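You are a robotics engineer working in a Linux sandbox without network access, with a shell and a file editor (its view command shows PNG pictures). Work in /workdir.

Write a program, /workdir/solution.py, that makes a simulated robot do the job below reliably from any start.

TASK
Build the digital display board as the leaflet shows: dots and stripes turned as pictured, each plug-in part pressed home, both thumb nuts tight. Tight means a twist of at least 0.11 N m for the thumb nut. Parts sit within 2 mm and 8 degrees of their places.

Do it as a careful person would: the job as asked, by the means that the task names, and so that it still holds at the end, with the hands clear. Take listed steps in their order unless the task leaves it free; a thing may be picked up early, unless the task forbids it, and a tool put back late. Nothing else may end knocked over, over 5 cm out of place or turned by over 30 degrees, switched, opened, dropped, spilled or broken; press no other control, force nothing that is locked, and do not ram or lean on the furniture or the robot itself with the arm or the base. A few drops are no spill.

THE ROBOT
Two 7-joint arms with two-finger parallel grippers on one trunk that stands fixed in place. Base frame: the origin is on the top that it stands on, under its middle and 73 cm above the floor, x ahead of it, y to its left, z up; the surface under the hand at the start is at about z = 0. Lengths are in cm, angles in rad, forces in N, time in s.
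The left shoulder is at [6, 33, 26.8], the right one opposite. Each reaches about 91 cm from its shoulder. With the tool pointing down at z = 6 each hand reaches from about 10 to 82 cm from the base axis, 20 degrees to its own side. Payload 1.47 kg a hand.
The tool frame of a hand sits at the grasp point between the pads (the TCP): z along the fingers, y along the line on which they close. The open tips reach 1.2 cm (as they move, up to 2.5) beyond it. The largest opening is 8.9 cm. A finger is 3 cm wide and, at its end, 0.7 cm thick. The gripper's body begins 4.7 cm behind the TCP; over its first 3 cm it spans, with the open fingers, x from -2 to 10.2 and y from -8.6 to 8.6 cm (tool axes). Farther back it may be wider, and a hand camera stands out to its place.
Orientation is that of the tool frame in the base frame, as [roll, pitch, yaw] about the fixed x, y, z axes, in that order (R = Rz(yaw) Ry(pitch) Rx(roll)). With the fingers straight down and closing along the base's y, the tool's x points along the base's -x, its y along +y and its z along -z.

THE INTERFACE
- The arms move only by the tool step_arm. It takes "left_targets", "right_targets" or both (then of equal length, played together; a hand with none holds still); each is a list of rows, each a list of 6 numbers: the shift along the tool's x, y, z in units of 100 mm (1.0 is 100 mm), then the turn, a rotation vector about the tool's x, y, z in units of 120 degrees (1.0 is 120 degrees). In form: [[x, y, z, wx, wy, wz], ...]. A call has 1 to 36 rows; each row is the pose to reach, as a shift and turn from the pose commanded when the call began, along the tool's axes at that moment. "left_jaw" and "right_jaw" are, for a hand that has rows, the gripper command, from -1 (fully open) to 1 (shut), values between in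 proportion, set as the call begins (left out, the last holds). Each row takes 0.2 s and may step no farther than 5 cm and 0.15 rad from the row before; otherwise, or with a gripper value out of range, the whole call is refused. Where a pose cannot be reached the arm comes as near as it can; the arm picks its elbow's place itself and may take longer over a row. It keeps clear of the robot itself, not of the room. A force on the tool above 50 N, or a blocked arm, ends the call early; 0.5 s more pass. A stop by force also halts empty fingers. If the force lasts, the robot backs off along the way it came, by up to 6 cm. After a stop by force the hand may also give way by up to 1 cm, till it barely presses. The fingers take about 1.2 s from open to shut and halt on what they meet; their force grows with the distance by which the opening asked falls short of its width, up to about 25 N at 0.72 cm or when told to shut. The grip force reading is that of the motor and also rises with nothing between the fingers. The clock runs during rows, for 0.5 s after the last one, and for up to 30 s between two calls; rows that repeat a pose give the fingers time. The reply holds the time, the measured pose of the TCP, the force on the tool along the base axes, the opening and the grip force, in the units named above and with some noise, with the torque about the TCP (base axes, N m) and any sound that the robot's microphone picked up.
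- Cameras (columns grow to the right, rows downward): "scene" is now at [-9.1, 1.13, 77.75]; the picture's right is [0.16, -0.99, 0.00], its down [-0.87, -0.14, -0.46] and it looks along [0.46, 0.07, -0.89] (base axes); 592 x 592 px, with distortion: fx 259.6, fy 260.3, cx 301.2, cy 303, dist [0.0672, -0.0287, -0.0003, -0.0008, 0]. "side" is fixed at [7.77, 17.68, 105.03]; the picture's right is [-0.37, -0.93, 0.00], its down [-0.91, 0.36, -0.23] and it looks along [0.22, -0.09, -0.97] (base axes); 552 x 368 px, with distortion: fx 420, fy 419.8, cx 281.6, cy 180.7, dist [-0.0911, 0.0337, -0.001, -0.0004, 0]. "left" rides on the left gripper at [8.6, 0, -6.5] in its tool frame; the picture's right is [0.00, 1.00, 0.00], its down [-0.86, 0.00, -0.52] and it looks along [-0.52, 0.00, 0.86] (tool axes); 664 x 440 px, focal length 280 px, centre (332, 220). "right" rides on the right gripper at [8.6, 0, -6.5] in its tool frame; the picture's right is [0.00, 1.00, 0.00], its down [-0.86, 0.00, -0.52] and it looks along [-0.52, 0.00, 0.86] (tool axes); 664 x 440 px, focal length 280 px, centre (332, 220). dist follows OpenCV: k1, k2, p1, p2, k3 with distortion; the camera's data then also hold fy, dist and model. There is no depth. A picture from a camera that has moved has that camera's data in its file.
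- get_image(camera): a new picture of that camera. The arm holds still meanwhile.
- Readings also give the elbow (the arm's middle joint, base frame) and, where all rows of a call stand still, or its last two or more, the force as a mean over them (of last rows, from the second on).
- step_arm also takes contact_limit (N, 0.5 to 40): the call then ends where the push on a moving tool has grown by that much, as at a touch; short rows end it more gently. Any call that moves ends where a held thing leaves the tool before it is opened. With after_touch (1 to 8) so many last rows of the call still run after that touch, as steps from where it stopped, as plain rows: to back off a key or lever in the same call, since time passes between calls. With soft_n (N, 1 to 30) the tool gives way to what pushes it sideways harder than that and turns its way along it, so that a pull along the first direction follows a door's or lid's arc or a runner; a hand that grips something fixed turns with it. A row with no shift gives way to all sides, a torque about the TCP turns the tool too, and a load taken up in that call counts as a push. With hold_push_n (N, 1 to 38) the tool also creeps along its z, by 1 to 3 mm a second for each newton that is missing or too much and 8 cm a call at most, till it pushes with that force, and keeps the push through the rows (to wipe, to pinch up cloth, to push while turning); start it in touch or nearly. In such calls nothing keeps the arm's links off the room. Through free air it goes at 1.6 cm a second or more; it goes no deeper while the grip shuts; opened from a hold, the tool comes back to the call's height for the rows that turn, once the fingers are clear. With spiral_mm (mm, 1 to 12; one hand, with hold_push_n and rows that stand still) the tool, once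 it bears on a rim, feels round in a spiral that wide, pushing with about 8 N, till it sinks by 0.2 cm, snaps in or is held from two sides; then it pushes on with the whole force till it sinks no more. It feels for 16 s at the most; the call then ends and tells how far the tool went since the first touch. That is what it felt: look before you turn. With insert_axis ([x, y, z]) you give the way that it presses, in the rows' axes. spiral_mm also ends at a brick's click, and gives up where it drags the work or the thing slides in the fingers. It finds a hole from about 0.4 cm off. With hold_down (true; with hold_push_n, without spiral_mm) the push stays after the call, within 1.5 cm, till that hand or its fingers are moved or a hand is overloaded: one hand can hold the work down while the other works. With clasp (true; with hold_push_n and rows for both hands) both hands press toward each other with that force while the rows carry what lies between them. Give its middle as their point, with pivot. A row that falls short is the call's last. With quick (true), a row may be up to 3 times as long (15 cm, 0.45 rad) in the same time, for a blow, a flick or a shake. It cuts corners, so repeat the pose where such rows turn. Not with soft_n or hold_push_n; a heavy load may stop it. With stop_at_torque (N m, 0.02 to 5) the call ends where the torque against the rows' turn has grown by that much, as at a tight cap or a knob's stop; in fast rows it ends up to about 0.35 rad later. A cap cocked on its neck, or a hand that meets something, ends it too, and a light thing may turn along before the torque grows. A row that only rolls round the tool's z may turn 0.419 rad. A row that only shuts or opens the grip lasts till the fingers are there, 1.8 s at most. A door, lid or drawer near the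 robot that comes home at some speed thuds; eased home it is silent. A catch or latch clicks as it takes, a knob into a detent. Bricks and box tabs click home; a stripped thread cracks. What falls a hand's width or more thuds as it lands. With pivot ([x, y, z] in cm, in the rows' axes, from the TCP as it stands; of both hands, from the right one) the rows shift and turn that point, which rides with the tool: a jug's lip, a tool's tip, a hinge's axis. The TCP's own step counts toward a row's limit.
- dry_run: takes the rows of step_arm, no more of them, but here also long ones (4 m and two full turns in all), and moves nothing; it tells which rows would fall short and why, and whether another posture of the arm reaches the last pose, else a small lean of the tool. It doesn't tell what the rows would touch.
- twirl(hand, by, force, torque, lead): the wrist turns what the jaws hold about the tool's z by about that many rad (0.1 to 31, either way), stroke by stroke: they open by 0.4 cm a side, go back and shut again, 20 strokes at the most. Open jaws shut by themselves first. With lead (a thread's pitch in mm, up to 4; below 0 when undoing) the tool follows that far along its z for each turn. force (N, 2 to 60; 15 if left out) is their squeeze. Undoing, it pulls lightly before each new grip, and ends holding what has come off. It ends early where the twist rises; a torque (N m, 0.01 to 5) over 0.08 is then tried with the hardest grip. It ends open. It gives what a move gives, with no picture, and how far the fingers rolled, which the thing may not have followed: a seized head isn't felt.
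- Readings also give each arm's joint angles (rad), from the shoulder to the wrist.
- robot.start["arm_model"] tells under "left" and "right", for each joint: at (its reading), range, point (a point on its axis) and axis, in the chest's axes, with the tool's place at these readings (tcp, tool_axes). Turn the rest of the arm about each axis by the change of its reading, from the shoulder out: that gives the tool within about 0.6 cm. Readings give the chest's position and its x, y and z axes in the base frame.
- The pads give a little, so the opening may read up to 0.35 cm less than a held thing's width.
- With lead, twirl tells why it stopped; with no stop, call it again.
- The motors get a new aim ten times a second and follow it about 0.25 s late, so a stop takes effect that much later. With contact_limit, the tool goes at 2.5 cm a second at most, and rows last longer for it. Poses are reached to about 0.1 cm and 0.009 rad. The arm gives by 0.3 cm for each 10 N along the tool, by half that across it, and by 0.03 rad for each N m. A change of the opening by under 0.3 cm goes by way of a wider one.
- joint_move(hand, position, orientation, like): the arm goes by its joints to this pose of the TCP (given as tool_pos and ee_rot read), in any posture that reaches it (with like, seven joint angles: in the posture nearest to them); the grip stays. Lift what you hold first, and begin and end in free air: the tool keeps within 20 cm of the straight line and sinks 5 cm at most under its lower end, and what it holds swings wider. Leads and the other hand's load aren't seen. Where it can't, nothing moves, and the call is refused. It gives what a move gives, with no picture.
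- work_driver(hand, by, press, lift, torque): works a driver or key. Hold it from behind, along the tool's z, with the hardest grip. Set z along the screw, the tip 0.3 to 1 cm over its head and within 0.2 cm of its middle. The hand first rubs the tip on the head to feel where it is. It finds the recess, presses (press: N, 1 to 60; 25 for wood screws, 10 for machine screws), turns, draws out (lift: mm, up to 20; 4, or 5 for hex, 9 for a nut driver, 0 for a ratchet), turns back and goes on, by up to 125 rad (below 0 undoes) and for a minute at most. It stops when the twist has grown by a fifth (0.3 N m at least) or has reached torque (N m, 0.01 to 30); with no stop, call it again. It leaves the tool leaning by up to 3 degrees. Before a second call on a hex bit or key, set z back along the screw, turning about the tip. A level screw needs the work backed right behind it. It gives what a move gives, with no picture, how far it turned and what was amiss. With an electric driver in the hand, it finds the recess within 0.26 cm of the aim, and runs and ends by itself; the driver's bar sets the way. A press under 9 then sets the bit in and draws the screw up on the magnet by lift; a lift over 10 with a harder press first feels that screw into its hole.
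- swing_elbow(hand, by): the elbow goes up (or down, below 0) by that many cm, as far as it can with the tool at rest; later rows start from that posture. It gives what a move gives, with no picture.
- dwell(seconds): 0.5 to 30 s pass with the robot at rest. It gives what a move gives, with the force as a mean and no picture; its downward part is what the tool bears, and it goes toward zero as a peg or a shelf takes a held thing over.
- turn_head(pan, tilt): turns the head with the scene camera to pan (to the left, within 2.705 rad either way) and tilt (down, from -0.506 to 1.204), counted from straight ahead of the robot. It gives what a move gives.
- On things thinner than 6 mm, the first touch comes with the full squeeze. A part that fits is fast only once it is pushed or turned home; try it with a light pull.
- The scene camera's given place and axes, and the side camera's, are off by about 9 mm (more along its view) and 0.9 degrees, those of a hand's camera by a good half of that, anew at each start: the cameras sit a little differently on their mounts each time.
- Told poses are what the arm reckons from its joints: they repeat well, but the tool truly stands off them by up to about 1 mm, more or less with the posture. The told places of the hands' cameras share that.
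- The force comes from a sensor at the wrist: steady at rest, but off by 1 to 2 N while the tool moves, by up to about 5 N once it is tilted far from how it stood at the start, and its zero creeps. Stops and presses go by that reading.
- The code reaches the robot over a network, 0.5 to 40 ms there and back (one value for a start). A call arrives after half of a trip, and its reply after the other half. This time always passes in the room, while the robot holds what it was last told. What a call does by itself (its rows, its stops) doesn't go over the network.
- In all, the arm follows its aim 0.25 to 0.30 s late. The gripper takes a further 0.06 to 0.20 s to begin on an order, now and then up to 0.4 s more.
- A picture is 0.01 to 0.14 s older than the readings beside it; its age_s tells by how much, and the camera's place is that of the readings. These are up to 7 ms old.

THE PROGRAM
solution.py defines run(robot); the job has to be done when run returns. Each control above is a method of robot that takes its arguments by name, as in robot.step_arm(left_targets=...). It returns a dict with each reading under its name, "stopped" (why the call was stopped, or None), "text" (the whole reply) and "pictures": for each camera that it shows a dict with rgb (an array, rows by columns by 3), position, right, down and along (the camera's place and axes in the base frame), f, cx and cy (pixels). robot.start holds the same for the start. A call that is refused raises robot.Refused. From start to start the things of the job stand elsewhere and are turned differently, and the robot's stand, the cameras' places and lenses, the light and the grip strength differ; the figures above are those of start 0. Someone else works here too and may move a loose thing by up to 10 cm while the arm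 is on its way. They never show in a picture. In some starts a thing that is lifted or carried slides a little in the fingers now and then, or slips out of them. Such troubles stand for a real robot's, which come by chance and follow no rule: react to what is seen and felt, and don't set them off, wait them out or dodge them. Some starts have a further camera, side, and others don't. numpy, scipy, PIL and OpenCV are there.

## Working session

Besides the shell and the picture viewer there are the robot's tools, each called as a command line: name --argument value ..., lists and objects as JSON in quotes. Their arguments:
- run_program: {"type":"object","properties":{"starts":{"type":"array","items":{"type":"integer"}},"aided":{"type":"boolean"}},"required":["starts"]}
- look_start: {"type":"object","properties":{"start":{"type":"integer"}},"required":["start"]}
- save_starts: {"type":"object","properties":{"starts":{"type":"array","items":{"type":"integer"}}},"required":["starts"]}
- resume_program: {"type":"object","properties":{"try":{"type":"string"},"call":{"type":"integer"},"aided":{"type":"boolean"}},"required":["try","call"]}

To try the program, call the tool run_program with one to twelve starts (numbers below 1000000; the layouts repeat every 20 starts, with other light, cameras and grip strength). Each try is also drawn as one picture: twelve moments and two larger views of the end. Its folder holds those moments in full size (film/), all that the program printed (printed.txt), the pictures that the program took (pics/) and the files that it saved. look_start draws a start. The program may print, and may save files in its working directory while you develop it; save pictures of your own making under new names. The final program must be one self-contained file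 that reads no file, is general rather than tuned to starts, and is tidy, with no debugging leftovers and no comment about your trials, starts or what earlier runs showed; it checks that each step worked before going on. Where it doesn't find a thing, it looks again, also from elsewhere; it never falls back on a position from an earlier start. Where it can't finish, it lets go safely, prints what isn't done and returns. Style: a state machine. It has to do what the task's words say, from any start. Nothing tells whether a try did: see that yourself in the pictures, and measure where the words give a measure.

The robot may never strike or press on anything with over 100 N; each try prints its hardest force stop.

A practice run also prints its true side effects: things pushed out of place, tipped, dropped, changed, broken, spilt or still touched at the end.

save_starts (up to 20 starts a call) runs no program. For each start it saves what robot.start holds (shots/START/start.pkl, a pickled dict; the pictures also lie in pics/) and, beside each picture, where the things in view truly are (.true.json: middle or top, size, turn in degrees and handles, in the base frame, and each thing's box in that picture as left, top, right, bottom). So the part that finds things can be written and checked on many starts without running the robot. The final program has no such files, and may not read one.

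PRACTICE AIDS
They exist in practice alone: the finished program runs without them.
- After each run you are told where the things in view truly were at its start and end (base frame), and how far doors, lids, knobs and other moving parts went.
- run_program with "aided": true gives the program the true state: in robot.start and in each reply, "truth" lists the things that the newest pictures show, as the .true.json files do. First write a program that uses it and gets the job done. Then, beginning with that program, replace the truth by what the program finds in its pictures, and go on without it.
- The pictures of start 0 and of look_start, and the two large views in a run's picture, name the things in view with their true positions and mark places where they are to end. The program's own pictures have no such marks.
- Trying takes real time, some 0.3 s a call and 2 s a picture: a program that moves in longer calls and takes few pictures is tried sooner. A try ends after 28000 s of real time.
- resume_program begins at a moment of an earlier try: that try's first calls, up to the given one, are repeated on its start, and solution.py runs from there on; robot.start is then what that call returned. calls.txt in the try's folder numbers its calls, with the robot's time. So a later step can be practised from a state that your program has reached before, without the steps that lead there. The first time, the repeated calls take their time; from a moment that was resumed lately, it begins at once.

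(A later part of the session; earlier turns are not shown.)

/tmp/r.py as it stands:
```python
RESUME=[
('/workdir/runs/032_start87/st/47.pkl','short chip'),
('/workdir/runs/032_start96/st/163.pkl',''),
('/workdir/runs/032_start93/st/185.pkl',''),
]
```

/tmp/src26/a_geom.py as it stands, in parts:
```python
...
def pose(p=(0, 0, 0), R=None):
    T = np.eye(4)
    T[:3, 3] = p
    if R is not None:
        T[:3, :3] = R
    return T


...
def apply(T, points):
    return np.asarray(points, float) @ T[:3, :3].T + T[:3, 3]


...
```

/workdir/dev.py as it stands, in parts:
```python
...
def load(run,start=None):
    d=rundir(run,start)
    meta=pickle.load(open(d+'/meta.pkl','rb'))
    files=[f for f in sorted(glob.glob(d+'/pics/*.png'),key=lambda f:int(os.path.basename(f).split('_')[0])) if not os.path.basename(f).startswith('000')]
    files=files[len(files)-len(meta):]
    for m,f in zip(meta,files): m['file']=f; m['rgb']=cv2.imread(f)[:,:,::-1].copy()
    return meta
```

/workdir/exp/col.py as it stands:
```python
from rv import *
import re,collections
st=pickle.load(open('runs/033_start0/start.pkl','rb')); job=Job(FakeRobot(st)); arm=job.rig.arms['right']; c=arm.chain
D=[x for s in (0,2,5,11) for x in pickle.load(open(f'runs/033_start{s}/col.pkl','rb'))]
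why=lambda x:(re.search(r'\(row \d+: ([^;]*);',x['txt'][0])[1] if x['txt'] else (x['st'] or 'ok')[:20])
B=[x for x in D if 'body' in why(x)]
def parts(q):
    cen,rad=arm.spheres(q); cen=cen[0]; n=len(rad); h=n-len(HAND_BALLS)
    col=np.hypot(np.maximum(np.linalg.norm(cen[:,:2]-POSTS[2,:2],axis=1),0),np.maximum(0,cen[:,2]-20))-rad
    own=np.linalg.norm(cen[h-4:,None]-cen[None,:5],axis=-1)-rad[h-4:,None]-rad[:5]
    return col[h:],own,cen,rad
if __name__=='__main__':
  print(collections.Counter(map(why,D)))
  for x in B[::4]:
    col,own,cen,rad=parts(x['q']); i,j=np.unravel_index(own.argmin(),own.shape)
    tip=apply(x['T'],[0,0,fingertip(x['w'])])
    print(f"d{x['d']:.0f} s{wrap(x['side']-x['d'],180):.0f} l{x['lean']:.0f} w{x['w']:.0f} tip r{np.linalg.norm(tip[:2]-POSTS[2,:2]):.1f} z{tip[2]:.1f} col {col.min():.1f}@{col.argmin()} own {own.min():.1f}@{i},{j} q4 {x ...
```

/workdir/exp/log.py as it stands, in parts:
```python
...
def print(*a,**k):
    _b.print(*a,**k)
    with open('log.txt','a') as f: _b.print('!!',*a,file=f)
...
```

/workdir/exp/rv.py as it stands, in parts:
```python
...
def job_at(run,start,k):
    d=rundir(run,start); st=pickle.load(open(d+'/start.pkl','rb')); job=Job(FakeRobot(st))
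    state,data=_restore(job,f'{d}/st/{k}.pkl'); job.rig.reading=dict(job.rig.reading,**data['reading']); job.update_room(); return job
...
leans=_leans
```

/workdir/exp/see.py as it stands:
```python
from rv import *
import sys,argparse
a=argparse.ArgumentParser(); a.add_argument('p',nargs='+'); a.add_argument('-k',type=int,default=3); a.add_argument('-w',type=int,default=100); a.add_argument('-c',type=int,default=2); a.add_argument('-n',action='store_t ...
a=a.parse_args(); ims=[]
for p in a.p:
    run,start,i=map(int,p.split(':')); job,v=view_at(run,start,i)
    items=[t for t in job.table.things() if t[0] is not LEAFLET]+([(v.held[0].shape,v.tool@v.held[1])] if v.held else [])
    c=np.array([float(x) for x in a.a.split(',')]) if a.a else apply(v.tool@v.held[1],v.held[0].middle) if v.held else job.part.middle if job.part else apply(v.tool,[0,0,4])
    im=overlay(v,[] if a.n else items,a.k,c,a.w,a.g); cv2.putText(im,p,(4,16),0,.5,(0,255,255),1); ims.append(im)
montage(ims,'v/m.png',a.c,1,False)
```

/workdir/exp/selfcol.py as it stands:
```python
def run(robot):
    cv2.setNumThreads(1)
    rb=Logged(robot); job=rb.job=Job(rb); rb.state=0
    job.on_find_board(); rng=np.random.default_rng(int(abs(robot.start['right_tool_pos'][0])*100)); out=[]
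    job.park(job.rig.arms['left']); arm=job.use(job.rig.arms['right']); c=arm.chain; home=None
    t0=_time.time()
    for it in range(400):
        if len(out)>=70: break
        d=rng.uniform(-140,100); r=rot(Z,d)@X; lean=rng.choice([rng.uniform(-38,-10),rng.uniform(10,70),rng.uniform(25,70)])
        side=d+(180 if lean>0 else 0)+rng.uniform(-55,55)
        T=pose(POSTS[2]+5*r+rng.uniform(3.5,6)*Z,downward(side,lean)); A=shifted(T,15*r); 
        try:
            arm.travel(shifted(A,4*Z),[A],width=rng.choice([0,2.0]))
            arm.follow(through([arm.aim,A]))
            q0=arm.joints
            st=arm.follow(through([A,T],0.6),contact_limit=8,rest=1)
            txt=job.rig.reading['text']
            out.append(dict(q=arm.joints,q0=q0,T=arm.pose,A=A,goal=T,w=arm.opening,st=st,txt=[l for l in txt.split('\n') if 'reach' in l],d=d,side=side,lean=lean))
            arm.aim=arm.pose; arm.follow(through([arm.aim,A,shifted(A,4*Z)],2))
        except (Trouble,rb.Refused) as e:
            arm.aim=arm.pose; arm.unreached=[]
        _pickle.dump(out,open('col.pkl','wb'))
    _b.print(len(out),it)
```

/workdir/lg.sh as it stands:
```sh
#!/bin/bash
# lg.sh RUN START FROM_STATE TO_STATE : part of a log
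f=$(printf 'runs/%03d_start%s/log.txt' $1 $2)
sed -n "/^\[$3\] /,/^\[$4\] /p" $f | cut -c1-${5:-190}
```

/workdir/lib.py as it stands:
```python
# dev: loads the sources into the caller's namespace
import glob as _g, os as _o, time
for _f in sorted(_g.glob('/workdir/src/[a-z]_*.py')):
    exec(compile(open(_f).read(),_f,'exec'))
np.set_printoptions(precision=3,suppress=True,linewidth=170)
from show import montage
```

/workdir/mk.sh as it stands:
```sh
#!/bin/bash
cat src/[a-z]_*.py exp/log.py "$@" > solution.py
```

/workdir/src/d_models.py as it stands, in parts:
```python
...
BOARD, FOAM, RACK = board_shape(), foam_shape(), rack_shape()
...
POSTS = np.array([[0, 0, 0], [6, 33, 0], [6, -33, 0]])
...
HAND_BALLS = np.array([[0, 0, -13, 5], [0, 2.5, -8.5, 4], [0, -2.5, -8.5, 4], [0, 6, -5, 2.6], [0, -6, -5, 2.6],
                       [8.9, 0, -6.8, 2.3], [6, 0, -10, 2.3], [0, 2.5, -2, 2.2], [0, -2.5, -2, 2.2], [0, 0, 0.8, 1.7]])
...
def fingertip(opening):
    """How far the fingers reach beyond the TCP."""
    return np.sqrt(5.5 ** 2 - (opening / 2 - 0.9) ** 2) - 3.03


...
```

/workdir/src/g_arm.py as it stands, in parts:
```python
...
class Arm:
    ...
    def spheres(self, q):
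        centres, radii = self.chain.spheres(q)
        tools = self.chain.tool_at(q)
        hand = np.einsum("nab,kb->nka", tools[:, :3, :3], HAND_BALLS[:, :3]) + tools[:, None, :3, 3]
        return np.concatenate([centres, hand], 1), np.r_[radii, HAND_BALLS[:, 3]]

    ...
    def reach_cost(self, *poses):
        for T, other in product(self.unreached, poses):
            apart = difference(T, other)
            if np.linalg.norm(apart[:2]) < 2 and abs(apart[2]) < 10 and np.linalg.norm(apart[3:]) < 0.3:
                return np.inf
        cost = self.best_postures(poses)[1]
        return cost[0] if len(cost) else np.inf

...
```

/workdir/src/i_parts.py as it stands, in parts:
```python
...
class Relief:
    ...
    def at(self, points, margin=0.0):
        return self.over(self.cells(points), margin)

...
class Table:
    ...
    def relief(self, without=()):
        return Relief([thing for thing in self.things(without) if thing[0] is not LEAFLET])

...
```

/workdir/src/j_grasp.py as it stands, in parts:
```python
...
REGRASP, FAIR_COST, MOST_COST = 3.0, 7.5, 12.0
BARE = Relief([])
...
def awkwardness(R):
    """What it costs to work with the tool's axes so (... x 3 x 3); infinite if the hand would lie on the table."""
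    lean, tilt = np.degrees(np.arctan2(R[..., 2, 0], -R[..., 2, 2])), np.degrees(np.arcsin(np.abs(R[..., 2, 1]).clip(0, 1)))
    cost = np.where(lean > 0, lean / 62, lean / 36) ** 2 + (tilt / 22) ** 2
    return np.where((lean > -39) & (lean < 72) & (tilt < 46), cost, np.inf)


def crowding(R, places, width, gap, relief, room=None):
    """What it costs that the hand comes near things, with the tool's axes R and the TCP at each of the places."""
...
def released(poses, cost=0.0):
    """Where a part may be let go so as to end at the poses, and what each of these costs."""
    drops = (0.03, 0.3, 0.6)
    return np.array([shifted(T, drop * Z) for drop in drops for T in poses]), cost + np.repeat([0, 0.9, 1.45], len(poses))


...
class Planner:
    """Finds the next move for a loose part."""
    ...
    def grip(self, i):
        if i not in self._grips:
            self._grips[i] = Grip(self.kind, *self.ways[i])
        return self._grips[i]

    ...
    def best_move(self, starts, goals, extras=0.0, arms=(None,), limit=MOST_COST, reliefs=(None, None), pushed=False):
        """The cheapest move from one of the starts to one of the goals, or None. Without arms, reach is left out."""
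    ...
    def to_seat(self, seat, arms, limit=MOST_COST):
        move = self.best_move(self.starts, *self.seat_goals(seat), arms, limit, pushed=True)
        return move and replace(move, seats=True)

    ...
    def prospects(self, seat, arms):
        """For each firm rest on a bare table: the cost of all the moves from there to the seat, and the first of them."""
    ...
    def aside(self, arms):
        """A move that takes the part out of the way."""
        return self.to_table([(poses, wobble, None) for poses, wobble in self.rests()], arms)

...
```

resume_program --try "032_start93" --call 766 --aided true

```text
start 93: the program ran to its end; ended at 2276 s after 369 calls; force stops 0; side effects: none; picture: runs/036_start93/film.png
truly, at the start (base frame, cm): coin cell middle [29.7, -42.3, 2.0], turned -96.0 degrees; white spacer middle [25.0, -43.5, 0.9], turned 173.0 degrees; white spacer middle [24.0, -37.0, 0.9], turned 86.0 degrees; red window pane middle [39.2, -38.0, 2.1], turned -96.0 degrees; digit module middle [43.2, -0.1, 0.7], turned 116.0 degrees; digit module middle [22.0, -11.0, 0.7], turned 119.0 degrees; digit module middle [23.5, 22.7, 0.7], turned 108.0 degrees; digit module middle [25.4, 11.4, 0.7], turned 12.0 degrees; colon module middle [43.0, 9.6, 0.7], turned -8.0 degrees; long chip middle [40.6, 24.5, 0.5], turned -175.0 degrees; short chip middle [29.0, 20.7, 1.5], turned 159.0 degrees; blue capacitor middle [45.1, 21.0, 0.7], turned -162.0 degrees; brown capacitor middle [22.4, 4.4, 0.5], turned -87.0 degrees; orange relay middle [36.9, 0.1, 1.0], turned 79.0 degrees; buzzer module middle [46.3, -5.1, 0.8], turned -11.0 degrees; white fuse middle [30.2, -37.5, 2.0], turned -96.0 degrees
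truly, at the end (base frame, cm): coin cell middle [28.6, -16.2, 2.6], turned 90.0 degrees; white spacer middle [36.3, -4.9, 2.4], turned 136.0 degrees; white spacer middle [36.3, -20.7, 2.4], turned -136.0 degrees; red window pane middle [36.3, -12.8, 3.4], turned -90.0 degrees; digit module middle [36.3, -10.6, 2.4], turned -90.0 degrees; digit module middle [36.3, -7.7, 2.4], turned -90.0 degrees; digit module middle [36.3, -17.9, 2.4], turned -90.0 degrees; digit module middle [36.3, -15.0, 2.4], turned -90.0 degrees; colon module middle [36.3, -12.8, 2.5], turned -90.0 degrees; long chip middle [31.8, -7.6, 2.2], turned -90.0 degrees; short chip middle [31.8, -12.4, 2.2], turned -90.0 degrees; blue capacitor middle [32.8, -14.4, 2.2], turned 1.0 degrees; brown capacitor middle [21.4, 7.3, 0.5], turned 0.0 degrees; orange relay middle [28.7, -6.0, 2.7], turned 90.0 degrees; buzzer module middle [46.4, -4.6, 0.6], turned -11.0 degrees; white fuse middle [28.7, -12.8, 2.4], turned 90.0 degrees
right nut: row 1 steps farther than a row can; nothing moved
brown capacitor: the stripe does not point to the left
brown capacitor: the part is stuck fast
brown capacitor: the part lies beside its seat
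brown capacitor: the part lies beside its seat
brown capacitor: the part does not go home
brown capacitor: the part is stuck fast
brown capacitor: the part had to be pried loose, and needs a new grip
Not done: brown capacitor
t 2275.6 pics 68 cpu 82 MB 182
```

```bash
cd /workdir; grep -n "^\[\|^!!\|^  \. " runs/032_start97/log.txt | sed -n '/brown capacitor/,$p' | grep -v "CHOOSE" | cut -d: -f2- | cut -c1-150 | head -70
```

```text
[54] call 205 INSPECT brown capacitor 
  . review brown capacitor -> brown capacitor [34.72 27.52  2.49] up 1.00 yaw -177 m 2.3 s 0.66 l 1 moved [-0.06  0.01  0.  ]
[55] call 209 PLAN brown capacitor 
[56] call 209 PICK brown capacitor left cost 1.6 w 1.0 gap 0.45 78/4/-0 > 165/0/0 seats=True at [34.7 27.6  1.2]
  . track [0.01 0.   0.  ] m 1.9 s 0.60
[57] call 215 LIFT brown capacitor 
  . load 1.6
  . load 1.5
  . load -0.1
!! brown capacitor: the part had to be pried loose, and needs a new grip
[58] call 227 RECOVER brown capacitor 
[59] call 228 SET_DOWN brown capacitor 
[61] call 233 INSPECT brown capacitor 
  . review brown capacitor -> brown capacitor [36.12 28.37  1.61] up -0.88 yaw -138 m 2.6 s 0.28 l 1 moved [ 1.41  0.85 -0.88]
[62] call 237 PLAN brown capacitor 
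[63] call 237 PICK brown capacitor left cost 13.3 w 1.0 gap 0.45 -86/-2/0 > 150/60/0 seats=False at [36.1 29.   2.8]
  . track [-0.01  0.    0.  ] m 1.9 s 0.35
!! brown capacitor: the fingers shut to 0.0 cm instead of 1.0
[64] call 243 RECOVER brown capacitor 
[66] call 247 INSPECT brown capacitor 
  . review brown capacitor -> brown capacitor [35.79 28.44  1.38] up -0.01 yaw 10 m 2.3 s 0.75 l 1 moved [-0.33  0.07 -0.23]
[67] call 251 PLAN brown capacitor 
[68] call 251 DRAG brown capacitor 
[69] call 256 INSPECT brown capacitor 
  . review brown capacitor -> brown capacitor [35.55 28.26  1.38] up 0.31 yaw -167 m 1.4 s 0.63 l 1 moved [-0.25  2.07 -0.  ]
[70] call 260 PLAN brown capacitor 
!! brown capacitor: there is no way to take hold of the part
[71] call 260 RECOVER brown capacitor 
[73] call 262 INSPECT brown capacitor 
  . review brown capacitor -> brown capacitor [35.67 28.11  1.49] up -0.01 yaw 3 m 2.2 s 0.75 l 0 moved [ 0.13 -0.15  0.12]
[74] call 266 PLAN brown capacitor 
[75] call 266 DRAG brown capacitor 
[76] call 271 INSPECT brown capacitor 
  . review brown capacitor -> brown capacitor [35.75 27.67  1.49] up -0.04 yaw 1 m 2.0 s 0.61 l 0 moved [0.07 1.8  0.  ]
[77] call 275 PLAN brown capacitor 
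[78] call 275 DRAG brown capacitor 
[79] call 280 INSPECT brown capacitor 
  . review brown capacitor -> brown capacitor [35.44 26.85  1.49] up -0.00 yaw -3 m -1.2 s 0.35 l 0 moved [-0.3   1.43 -0.  ]
[81] call 284 SEARCH brown capacitor 
[83] call 288 INSPECT brown capacitor 
  . review brown capacitor -> brown capacitor [35.76 27.36  1.49] up -0.00 yaw 3 m 1.6 s 0.71 l 0 moved [-0.   -0.04  0.  ]
[84] call 292 PLAN brown capacitor 
[85] call 292 DRAG brown capacitor 
[86] call 297 INSPECT brown capacitor 
  . review brown capacitor -> brown capacitor [35.82 26.84  1.49] up -0.06 yaw -4 m 1.9 s 0.50 l 0 moved [ 0.06  1.73 -0.  ]
[87] call 301 PLAN brown capacitor 
[88] call 301 DRAG brown capacitor 
[89] call 306 INSPECT brown capacitor 
  . review brown capacitor -> brown capacitor [35.91 25.73  1.49] up 0.06 yaw 15 m 1.3 s 0.56 l 0 moved [ 0.09  1.14 -0.  ]
[90] call 310 PLAN brown capacitor 
[91] call 310 DRAG brown capacitor 
[92] call 315 INSPECT brown capacitor 
  . review brown capacitor -> brown capacitor [36.04 25.36  1.49] up 0.11 yaw -18 m 1.6 s 0.39 l 0 moved [0.14 1.88 0.  ]
[93] call 319 PLAN brown capacitor 
[94] call 319 DRAG brown capacitor 
[95] call 324 INSPECT brown capacitor 
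  . review brown capacitor -> brown capacitor [36.45 25.15  1.49] up 0.11 yaw 2 m 2.2 s 0.72 l 0 moved [0.93 0.31 0.  ]
[96] call 328 PLAN brown capacitor 
[97] call 328 DRAG brown capacitor 
[98] call 333 INSPECT brown capacitor 
  . review brown capacitor -> brown capacitor [36.37 24.97  1.49] up 0.11 yaw -4 m 2.0 s 0.62 l 0 moved [0.5  1.99 0.  ]
[99] call 337 PLAN brown capacitor 
[100] call 337 DRAG brown capacitor 
[101] call 342 INSPECT brown capacitor 
  . review brown capacitor -> brown capacitor [34.59 22.64  1.49] up 0.11 yaw 1 m -4.1 s 0.23 l 0 moved [-1.19 -0.16  0.  ]
[103] call 346 SEARCH brown capacitor 
[105] call 350 SEARCH brown capacitor 
[106] call 350 INSPECT brown capacitor 
  . review buzzer -> buzzer [24.48 34.25  1.03] up 1.00 yaw 13 m -6.4 s 0.00 l 0 moved [2.29 0.92 0.  ]
[108] call 355 SEARCH brown capacitor 
```

```bash
cd /workdir; ./mk.sh exp/o.py; ./lg.sh 32 97 57 61 130 | tail -22; cat > /tmp/a.py <<'E'
from rv import *
job=job_at(32,97,74); p=job.part; pl=Planner(job.rig,job.table,p); t=time.time()
print('direct',pl.to_seat(job.seat,job.arms))
P=pl.prospects(job.seat,job.arms); print([(round(c,1),m.arm and m.arm.name[0],leans(m.goal@m.hold)) for _,c,m in P],time.time()-t)
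for poses,later,f in P[:3]:
    m=pl.best_move(pl.starts,*released(poses),job.arms,MOST_COST,(None,BARE)); print(m and (m.cost,leans(m.start@m.hold),leans(m.goal@m.hold)))
m=pl.aside(job.arms); print(m and (m.cost,leans(m.start@m.hold),leans(m.goal@m.hold)))
print([(x.kind.name,x.middle.round(1).tolist()) for x in job.table.loose if np.linalg.norm(x.middle-p.middle)<9], job.table.fixtures[FOAM].round(2)[:2])
k=p.kind; print([(r[2,:3].round(2).tolist(),round(f,2)) for r,f in zip(k.rests,k.firmness)])
E
./py /tmp/a.py; ./py exp/see.py 32:97:$(grep -A8 "^\[73\]" runs/032_start97/log.txt | grep -o "pic [0-9]*" | head -1 | cut -d' ' -f2) -w 150 -k 2 >/dev/null
```

```text
   #219 391 st l10  p=[34.66,27.4,4.45] F=[-1.1,-0.2,3.3] w=0.97  
   #220 394 st l9  p=[34.66,27.41,5.54] F=[0.2,-0.3,-1.5] w=0.97  
  . load 1.5
   #221 399 st l21 lim=4 p=[34.7,27.37,4.47] F=[-0.1,-0.4,0.4] w=0.97 row 21: touch 
   #222 401 st l10 lim=15.0 p=[34.53,26.32,4.27] F=[-2.2,0.2,8.7] w=0.97  
   #223 404 st l10  p=[34.76,27.41,4.58] F=[-1.7,2.3,6.8] w=0.97  
   #224 406 st l10 lim=15.0 p=[35.0,28.5,4.49] F=[-0.6,0.3,8.5] w=0.97  
   #225 409 st l10  p=[34.82,27.33,4.65] F=[-0.7,-0.7,5.8] w=0.97  
   #226 411 st l9  p=[34.75,27.42,5.51] F=[-0.1,-0.4,0.1] w=0.97  
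  . load -0.1
   #227 413 st l7  p=[34.71,27.4,8.08] F=[-0.5,-0.3,0.1] w=0.97  
!! brown capacitor: the part had to be pried loose, and needs a new grip
[58] call 227 RECOVER brown capacitor 
   #228 415 dw l0 sec=1.5 p=[34.71,27.41,8.07] F=[-0.4,-0.5,0.3] w=0.97  
[59] call 228 SET_DOWN brown capacitor 
   #229 416 st l2  p=[34.71,27.41,8.07] F=[-0.5,-0.3,0.1] w=0.97  
   #230 418 st l6 lim=6 p=[34.74,27.42,5.66] F=[-0.1,-0.6,0.4] w=0.97  
   #231 422 st l25 lim=2 p=[34.73,27.41,4.7] F=[0.0,-0.1,0.5] w=0.97 row 18: touch 
   #232 423 st l2 jaw=0.58 p=[34.73,27.41,4.7] F=[0.1,-0.2,0.4] w=1.89  
   #233 425 st l5  p=[34.74,27.44,7.15] F=[-0.2,-0.3,0.0] w=1.89  
[60] call 233 CHOOSE brown capacitor 
[61] call 233 INSPECT brown capacitor 
direct None
[(np.float64(7.2), 'l', '6/-23/0'), (np.float64(6.8), 'l', '-24/-23/0'), (np.float64(4.7), 'l', '-39/-22/0'), (np.float64(4.5), 'l', '-54/-22/0'), (np.float64(4.5), 'l', '-69/-22/0'), (np.float64(4.5), 'l', '-84/-22/0'), (np.float64(4.5), 'l', '-99/-22/0'), (np.float64(5.0), 'l', '-114/-22/0'), (np.float64(5.8), 'l', '-129/-23/0'), (np.float64(5.3), 'l', '-144/-23/0'), (np.float64(6.4), 'l', '-159/-23/0'), (np.float64(5.9), 'l', '-174/-23/0'), (np.float64(5.8), 'l', '171/-22/0'), (np.float64(6.4), 'l', '156/-22/0'), (np.float64(7.0), 'r', '141/-23/0'), (np.float64(6.3), 'r', '126/-22/0'), (np.float64(6.3), 'r', '111/-22/0'), (np.float64(6.2), 'l', '96/-22/0'), (np.float64(5.7), 'l', '81/-22/0'), (np.float64(6.2), 'l', '66/-22/0'), (np.float64(8.2), 'l', '21/-30/0')] 1.714921474456787
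None
None
None
None
[('brown capacitor', [35.7, 28.1, 1.5])] [[-0.01  1.    0.   34.57]
 [-1.   -0.01  0.   26.89]]
[([0.0, 1.0, 0.0], np.float64(0.94)), ([0.0, 0.0, 1.0], np.float64(0.04)), ([0.0, 0.0, -1.0], np.float64(0.64))]
```

```bash
cd /workdir; grep -n "PICK\|fell short\|out of reach" runs/034_start87/log.txt | cut -c1-260 | head; grep -B12 "row 1 steps" runs/036_start93/log.txt | head -14 | cut -c1-200
```

```text
11:[2] call 7 PICK short chip left cost 10.8 w 1.0 gap 0.45 -12/-30/0 > 60/-30/0 seats=False at [13.6 26.1  0. ]
15:   #11 385 st l14 lim=6 p=[14.35,25.91,7.38] F=[0.5,-0.1,-0.6] w=1.96  left hand out of reach, approached as far as the arm can: row 9 (row 9: the arm would meet the robot's body; short by 0.5 cm and 0.0 rad)
16:!! short chip: the left arm did not get through: it fell short
31:[7] call 20 PICK short chip left cost 16.6 w 1.0 gap 0.45 168/60/0 > 120/60/0 seats=False at [13.6 26.1  0. ]
36:   #25 413 st l13 lim=6 p=[14.69,25.81,7.49] F=[0.2,0.0,-0.5] w=1.88  left hand out of reach, approached as far as the arm can: row 8 (row 8: the arm would meet the robot's body; short by 0.4 cm and 0.0 rad)
37:!! short chip: the left arm did not get through: it fell short
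51:[12] call 33 PICK short chip right cost 14.0 w 1.0 gap 0.45 168/60/0 > 120/60/0 seats=False at [13.6 26.1  0. ]
62:   #44 445 st r13 lim=6 p=[14.71,25.84,7.44] F=[0.4,-0.1,-0.1] w=1.93  right hand out of reach, approached as far as the arm can: row 8 (row 8: the arm would meet the robot's body; short by 0.4 cm and 0.0 rad)
63:!! short chip: the right arm did not get through: it fell short
232:cpu {'INSPECT': 9, 'PLAN': 21, 'PICK': 0, 'RECOVER': 0, 'CHOOSE': 3, 'FINISH': 0}
[0] call 0 INSPECT right nut 
   REFUSED step_arm row 1 steps farther than a row can; nothing moved
!! right nut: row 1 steps farther than a row can; nothing moved
```

```bash
cd /workdir; cat > /tmp/a.py <<'E'
from rv import *
job=job_at(32,97,74); p=job.part; pl=Planner(job.rig,job.table,p)
print(p.pose.round(2),pl.roll, pl.relief.at(p.middle+np.array([[0,0,0],[1,0,0],[0,1,0],[-1,0,0],[0,-1,0]])))
picks=awkwardness(pl.starts[None,:,:3,:3]@pl.axes[:,None])[:,0]
for i in np.argsort(picks)[:4]:
    g=pl.grip(i); R=p.pose[:3,:3]@g.axes; P=apply(p.pose,g.places); c=crowding(R,P,g.width,0.45,pl.relief,job.rig.room); j=(c+g.costs).argmin(); print(leans(pose(R=R)),picks[i].round(2),len(P),np.isfinite(c).sum(),c[j],g.costs[j],P[:,2].max().round(2),[a.reach_cost(pose(P[j],R)) for a in job.arms])
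E
./py /tmp/a.py; grep -n "^FOAM" -A3 src/d_models.py; sed -i 's/rng.choice(\[rng.uniform(-38,-10),rng.uniform(10,70),rng.uniform(25,70)\])/rng.choice([rng.uniform(-38,-30),rng.uniform(55,68)])/; s/rng.uniform(3.5,6)\*Z/rng.uniform(0,1)**1.5*11*Z+(3.2 if lean<0 else 2.7)*Z/; s/rng.uniform(-55,55)/rng.uniform(-35,35)/; s/rng.uniform(-140,100)/rng.uniform(-170,120)/' exp/selfcol.py; ./mk.sh exp/selfcol.py
```

```text
[[ 0.93  0.36 -0.05 35.75]
 [ 0.06  0.01  1.   26.79]
 [ 0.36 -0.93 -0.01  1.51]
 [ 0.    0.    0.    1.  ]] 5.865008370370816 [1.  1.  1.  1.6 1. ]
-87/1/-0 0.0 133 0 inf 3.4843705705545096 3.77 [np.float64(0.03161840184584883), inf]
93/-1/-0 0.0 133 0 inf 3.4843705705545096 3.77 [np.float64(0.030758593899369933), inf]
93/7/-0 0.01 165 0 inf 3.7296239213484217 3.93 [np.float64(0.25079879213403133), np.float64(3.5991413732193873)]
-87/8/-0 0.02 165 0 inf 3.7296239213484217 3.95 [np.float64(0.37413866939212825), inf]
```

View /workdir/v/m.png

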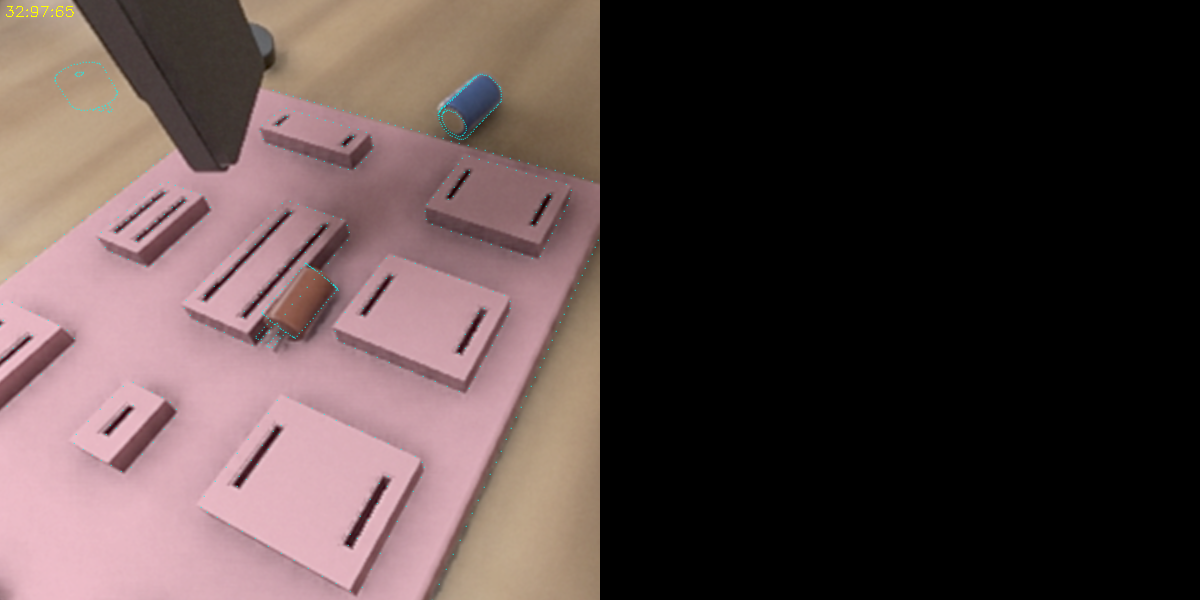

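run_program --starts '[0,11,20]' --aided true

```text
start 0: the program ran to its end; ended at 954 s after 427 calls; force stops 0; side effects: none; picture: runs/037_start0/film.png
truly, at the start (base frame, cm): coin cell middle [29.8, -28.6, 2.0], turned -90.0 degrees; red window pane middle [38.8, -23.3, 2.1], turned -90.0 degrees; digit module middle [40.1, 38.7, 0.7], turned 132.0 degrees; digit module middle [30.6, 32.3, 1.8], turned 131.0 degrees; digit module middle [31.3, 44.1, 0.7], turned 129.0 degrees; digit module middle [22.3, 16.5, 0.7], turned 103.0 degrees; colon module middle [46.2, 40.4, 0.7], turned 153.0 degrees; long chip middle [19.3, 21.4, 0.5], turned -153.0 degrees; short chip middle [44.6, 12.4, 0.5], turned 86.0 degrees; blue capacitor middle [25.1, 36.6, 0.7], turned -178.0 degrees; brown capacitor middle [23.9, 9.3, 0.5], turned 118.0 degrees; orange relay middle [31.7, 37.8, 1.0], turned 57.0 degrees; buzzer module middle [45.2, 5.3, 0.8], turned -37.0 degrees; white fuse middle [29.7, -23.7, 2.0], turned -90.0 degrees; red button cap middle [45.7, -14.6, 0.5], turned 132.0 degrees; yellow button cap middle [58.3, -21.4, 0.5], turned 74.0 degrees
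truly, at the end (base frame, cm): coin cell middle [27.2, -29.1, 2.0], turned -94.0 degrees; red window pane middle [37.4, -23.9, 2.1], turned -92.0 degrees; digit module middle [40.1, 38.7, 0.7], turned 132.0 degrees; digit module middle [30.6, 32.3, 1.8], turned 131.0 degrees; digit module middle [31.3, 44.1, 0.7], turned 129.0 degrees; digit module middle [22.3, 16.5, 0.7], turned 103.0 degrees; colon module middle [46.2, 40.4, 0.7], turned 153.0 degrees; long chip middle [19.3, 21.4, 0.5], turned -153.0 degrees; short chip middle [44.6, 12.4, 0.5], turned 86.0 degrees; blue capacitor middle [25.1, 36.6, 0.7], turned -178.0 degrees; brown capacitor middle [23.9, 9.3, 0.5], turned 118.0 degrees; orange relay middle [31.7, 37.8, 1.0], turned 57.0 degrees; buzzer module middle [45.2, 5.3, 0.8], turned -37.0 degrees; white fuse middle [27.5, -24.4, 2.0], turned -91.0 degrees; red button cap middle [45.7, -14.6, 0.5], turned 132.0 degrees; yellow button cap middle [58.3, -21.4, 0.5], turned 74.0 degrees
70 86

start 11: the program ran to its end; ended at 989 s after 467 calls; force stops 0; side effects: none; picture: runs/037_start11/film.png
truly, at the start (base frame, cm): coin cell middle [29.8, -28.6, 2.0], turned -90.0 degrees; white spacer middle [38.6, -36.2, 0.9], turned -125.0 degrees; white spacer middle [48.0, -19.4, 0.9], turned -173.0 degrees; red window pane middle [38.8, -23.3, 2.1], turned -90.0 degrees; digit module middle [21.6, 31.5, 0.7], turned -99.0 degrees; digit module middle [25.1, 37.7, 0.7], turned 6.0 degrees; digit module middle [23.1, 0.3, 0.7], turned 47.0 degrees; digit module middle [43.2, 16.2, 0.7], turned -13.0 degrees; colon module middle [24.0, 10.1, 0.7], turned -125.0 degrees; long chip middle [14.7, 20.8, 0.5], turned 81.0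 degrees; short chip middle [43.4, 24.6, 0.5], turned 99.0 degrees; blue capacitor middle [37.3, 33.9, 2.5], turned 83.0 degrees; brown capacitor middle [30.5, 27.7, 1.9], turned 165.0 degrees; orange relay middle [43.4, 31.7, 1.0], turned 110.0 degrees; buzzer module middle [42.8, 41.4, 0.8], turned 109.0 degrees; white fuse middle [29.7, -23.7, 2.0], turned -90.0 degrees
truly, at the end (base frame, cm): coin cell middle [29.8, -28.6, 2.0], turned -90.0 degrees; white spacer middle [38.6, -36.2, 0.9], turned -125.0 degrees; white spacer middle [48.0, -19.4, 0.9], turned -173.0 degrees; red window pane middle [38.8, -23.3, 2.1], turned -90.0 degrees; digit module middle [21.6, 31.5, 0.7], turned -99.0 degrees; digit module middle [25.1, 37.7, 0.7], turned 6.0 degrees; digit module middle [23.1, 0.3, 0.7], turned 47.0 degrees; digit module middle [43.2, 16.2, 0.7], turned -13.0 degrees; colon module middle [24.0, 10.1, 0.7], turned -125.0 degrees; long chip middle [14.7, 20.8, 0.5], turned 81.0 degrees; short chip middle [43.4, 24.6, 0.5], turned 99.0 degrees; blue capacitor middle [37.3, 33.9, 2.5], turned 83.0 degrees; brown capacitor middle [30.5, 27.7, 1.9], turned 165.0 degrees; orange relay middle [43.4, 31.7, 1.0], turned 110.0 degrees; buzzer module middle [42.8, 41.4, 0.8], turned 109.0 degrees; white fuse middle [29.7, -23.7, 2.0], turned -90.0 degrees
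70 78

start 20: the program ran to its end; ended at 963 s after 436 calls; force stops 0; side effects: none; picture: runs/037_start20/film.png
truly, at the start (base frame, cm): coin cell middle [29.8, -28.6, 2.0], turned -90.0 degrees; white spacer middle [18.3, 11.7, 0.9], turned -7.0 degrees; white spacer middle [11.2, -3.2, 0.9], turned -91.0 degrees; red window pane middle [38.8, -23.3, 2.1], turned -90.0 degrees; digit module middle [40.1, 38.7, 0.7], turned 132.0 degrees; digit module middle [30.6, 32.3, 1.8], turned 131.0 degrees; digit module middle [31.3, 44.1, 0.7], turned 129.0 degrees; digit module middle [22.3, 16.5, 0.7], turned 103.0 degrees; colon module middle [46.2, 40.4, 0.7], turned 153.0 degrees; long chip middle [19.3, 21.4, 0.5], turned -153.0 degrees; short chip middle [44.6, 12.4, 0.5], turned 86.0 degrees; blue capacitor middle [25.1, 36.6, 0.7], turned -178.0 degrees; brown capacitor middle [23.9, 9.3, 0.5], turned 118.0 degrees; orange relay middle [31.7, 37.8, 1.0], turned 57.0 degrees; buzzer module middle [45.2, 5.3, 0.8], turned -37.0 degrees; white fuse middle [29.7, -23.7, 2.0], turned -90.0 degrees
truly, at the end (base frame, cm): coin cell middle [28.7, -30.1, 2.0], turned -85.0 degrees; white spacer middle [18.3, 11.7, 0.9], turned -7.0 degrees; white spacer middle [11.2, -3.2, 0.9], turned -91.0 degrees; red window pane middle [37.2, -23.8, 2.1], turned -86.0 degrees; digit module middle [40.1, 38.7, 0.7], turned 132.0 degrees; digit module middle [30.6, 32.3, 1.8], turned 131.0 degrees; digit module middle [31.3, 44.1, 0.7], turned 129.0 degrees; digit module middle [22.3, 16.5, 0.7], turned 103.0 degrees; colon module middle [46.2, 40.4, 0.7], turned 153.0 degrees; long chip middle [19.3, 21.4, 0.5], turned -153.0 degrees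; short chip middle [44.6, 12.4, 0.5], turned 86.0 degrees; blue capacitor middle [25.1, 36.6, 0.7], turned -178.0 degrees; brown capacitor middle [23.9, 9.3, 0.5], turned 118.0 degrees; orange relay middle [31.7, 37.8, 1.0], turned 57.0 degrees; buzzer module middle [45.2, 5.3, 0.8], turned -37.0 degrees; white fuse middle [28.9, -23.1, 1.3], turned 13.0 degrees
70 81
```

```bash
cd /workdir; grep -c "DRAG" runs/02[5-9]_*/log.txt runs/032_*/log.txt | grep -v ":0" | tr '\n' ' '; cat > exp/colfit4.py <<'E'
from col import *
from scipy.optimize import least_squares
D2=[x for s in (0,11,20) for x in pickle.load(open(f'runs/037_start{s}/col.pkl','rb'))]
B=B+[x for x in D2 if 'body' in why(x)]
Qb=np.array([x['q'] for x in B]); cb,rad=arm.spheres(Qb); h=len(rad)-len(HAND_BALLS)
own=(np.linalg.norm(cb[:,h-3,None]-cb[:,:2],axis=-1)-rad[:2]-rad[h-3]).min(1)
cam=np.linalg.norm(np.array([apply(x['T'],[9.9,0,-9])[:2] for x in B])-POSTS[2,:2],axis=1)
ok=(own>1.5)&(cam>9.5); X_=[x for x,o in zip(B,ok) if o]; T=np.array([x['T'] for x in X_]); W=np.array([x['w'] for x in X_])
P=np.array([np.einsum('nab,nb->na',T[:,:3,:3],np.c_[np.full(len(W),sx*1.4),sy*(W/2+.6),fingertip(W)-0.1])+T[:,:3,3] for sx in (1,-1) for sy in (1,-1)])
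r=np.linalg.norm(P[...,:2]-POSTS[2,:2],axis=-1); k=r.argmin(0); P=P[k,np.arange(len(k))]; r=r.min(0); az=np.degrees(np.arctan2(P[:,1]+33,P[:,0]-6))
print(len(r)); print('z  ',*[f'{a:5d}' for a in range(-180,130,30)])
for z0,z1 in ((0,1.5),(1.5,2.5),(2.5,3.5),(3.5,4.5),(4.5,6),(6,8),(8,10),(10,12),(12,15)):
    print(f'{z0:4}',*[(f'{r[s].mean():5.1f}' if s.any() else '    .') for a in range(-180,130,30) for s in [(P[:,2]>=z0)&(P[:,2]<z1)&(az>=a)&(az<a+30)]])
E
./py exp/colfit4.py
```

```text
runs/029_start79/log.txt:3 runs/032_start97/log.txt:14 322
z    -180  -150  -120   -90   -60   -30     0    30    60    90   120
   0     .     .     .     .     .     .     .     .     .     .     .
 1.5   8.6   7.9   6.3   6.5   7.3   7.7   7.9   7.4   7.0     .     .
 2.5   9.0   8.3   6.9   6.9   8.0   8.6   8.4   7.8   7.6     .     .
 3.5   9.2   8.3   7.0   7.2   8.0   8.6   8.6   8.0   7.5     .     .
 4.5   9.3   8.2   7.1   7.0   8.1   8.5   8.6   8.1   7.3     .     .
   6   9.4   8.3   7.1   7.3   8.1   8.6   8.6   8.0   7.4     .     .
   8   9.3     .   7.3   7.3   7.9   8.3   8.4   7.0   6.9     .     .
  10   8.4   8.5   6.6   7.1   7.7   7.6     .   7.2   6.4   6.7     .
  12     .   6.7   6.3   6.9   7.5   7.7   8.3   6.8   6.5     .     .
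```

```bash
cd /workdir && wc -l src/*.py && cat mk.sh rs.sh lg.sh && ls exp runs 2>/dev/null | head -120
```

```text
    72 src/a_geom.py
    96 src/b_kin.py
   139 src/c_solid.py
   259 src/d_models.py
   246 src/e_view.py
   185 src/f_fit.py
   352 src/g_arm.py
    73 src/h_scene.py
   419 src/i_parts.py
   335 src/j_grasp.py
   179 src/k_hand.py
   551 src/l_job.py
  2906 total
#!/bin/bash
cat src/[a-z]_*.py exp/log.py "$@" > solution.py
#!/bin/bash
# rs.sh RUN:START:STATE[:stop label] ... : build for resumes, print the calls
echo "RESUME=[" > /tmp/r.py
for a in "$@"; do IFS=: read r s k l <<< "$a"; d=$(printf '%03d_start%s' $r $s)
echo "('/workdir/runs/$d/st/$k.pkl','$l')," >> /tmp/r.py; echo $d $(grep "^\[$k\] " runs/$d/log.txt | cut -c1-60); done
echo "]" >> /tmp/r.py; ./mk.sh /tmp/r.py
#!/bin/bash
# lg.sh RUN START FROM_STATE TO_STATE : part of a log
f=$(printf 'runs/%03d_start%s/log.txt' $1 $2)
sed -n "/^\[$3\] /,/^\[$4\] /p" $f | cut -c1-${5:-190}
exp:
ba0.pkl
ba0.py
cal.pkl
cal_old.pkl
col.py
col0.py
colfit.py
colfit2.py
colfit3.py
colfit4.py
cr.py
data.py
dmap.py
e1.py
e2.py
e3.py
e4.py
e5.py
e6.py
e7.py
e8.py
fix0.pkl
fix1.pkl
fix10.pkl
fix11.pkl
fix12.pkl
fix13.pkl
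fix14.pkl
fix15.pkl
fix16.pkl
fix17.pkl
fix18.pkl
fix19.pkl
fix2.pkl
fix3.pkl
fix4.pkl
fix5.pkl
fix6.pkl
fix7.pkl
fix8.pkl
fix9.pkl
gmm.py
held_err.py
hist0.npz
hist1.npz
hist10.npz
hist11.npz
hist12.npz
hist13.npz
hist14.npz
hist15.npz
hist16.npz
hist17.npz
hist18.npz
hist19.npz
hist2.npz
hist3.npz
hist4.npz
hist5.npz
hist6.npz
hist7.npz
hist8.npz
hist9.npz
kin0.py
kin1.py
kin2.py
learn.py
lib0.py
log.py
m1.py
m2.py
m3.py
m4.py
m5.py
m6.py
meas.py
mk_seat_set.py
mk_stripe.py
o.py
o_probe.py
or1.py
or2.py
or3.py
or4.py
parts0.pkl
parts1.pkl
parts10.pkl
parts11.pkl
parts12.pkl
parts13.pkl
parts14.pkl
parts15.pkl
parts16.pkl
parts17.pkl
parts18.pkl
parts19.pkl
parts2.pkl
parts3.pkl
parts4.pkl
parts5.pkl
parts6.pkl
parts7.pkl
parts8.pkl
parts9.pkl
pins_data.py
plib.py
probe.py
pushes.py
q.py
rv.py
seats.pkl
see.py
selfcol.py
shows.py
t.py
t_31.py
t_41.py
t_47.py
t_b.py
```

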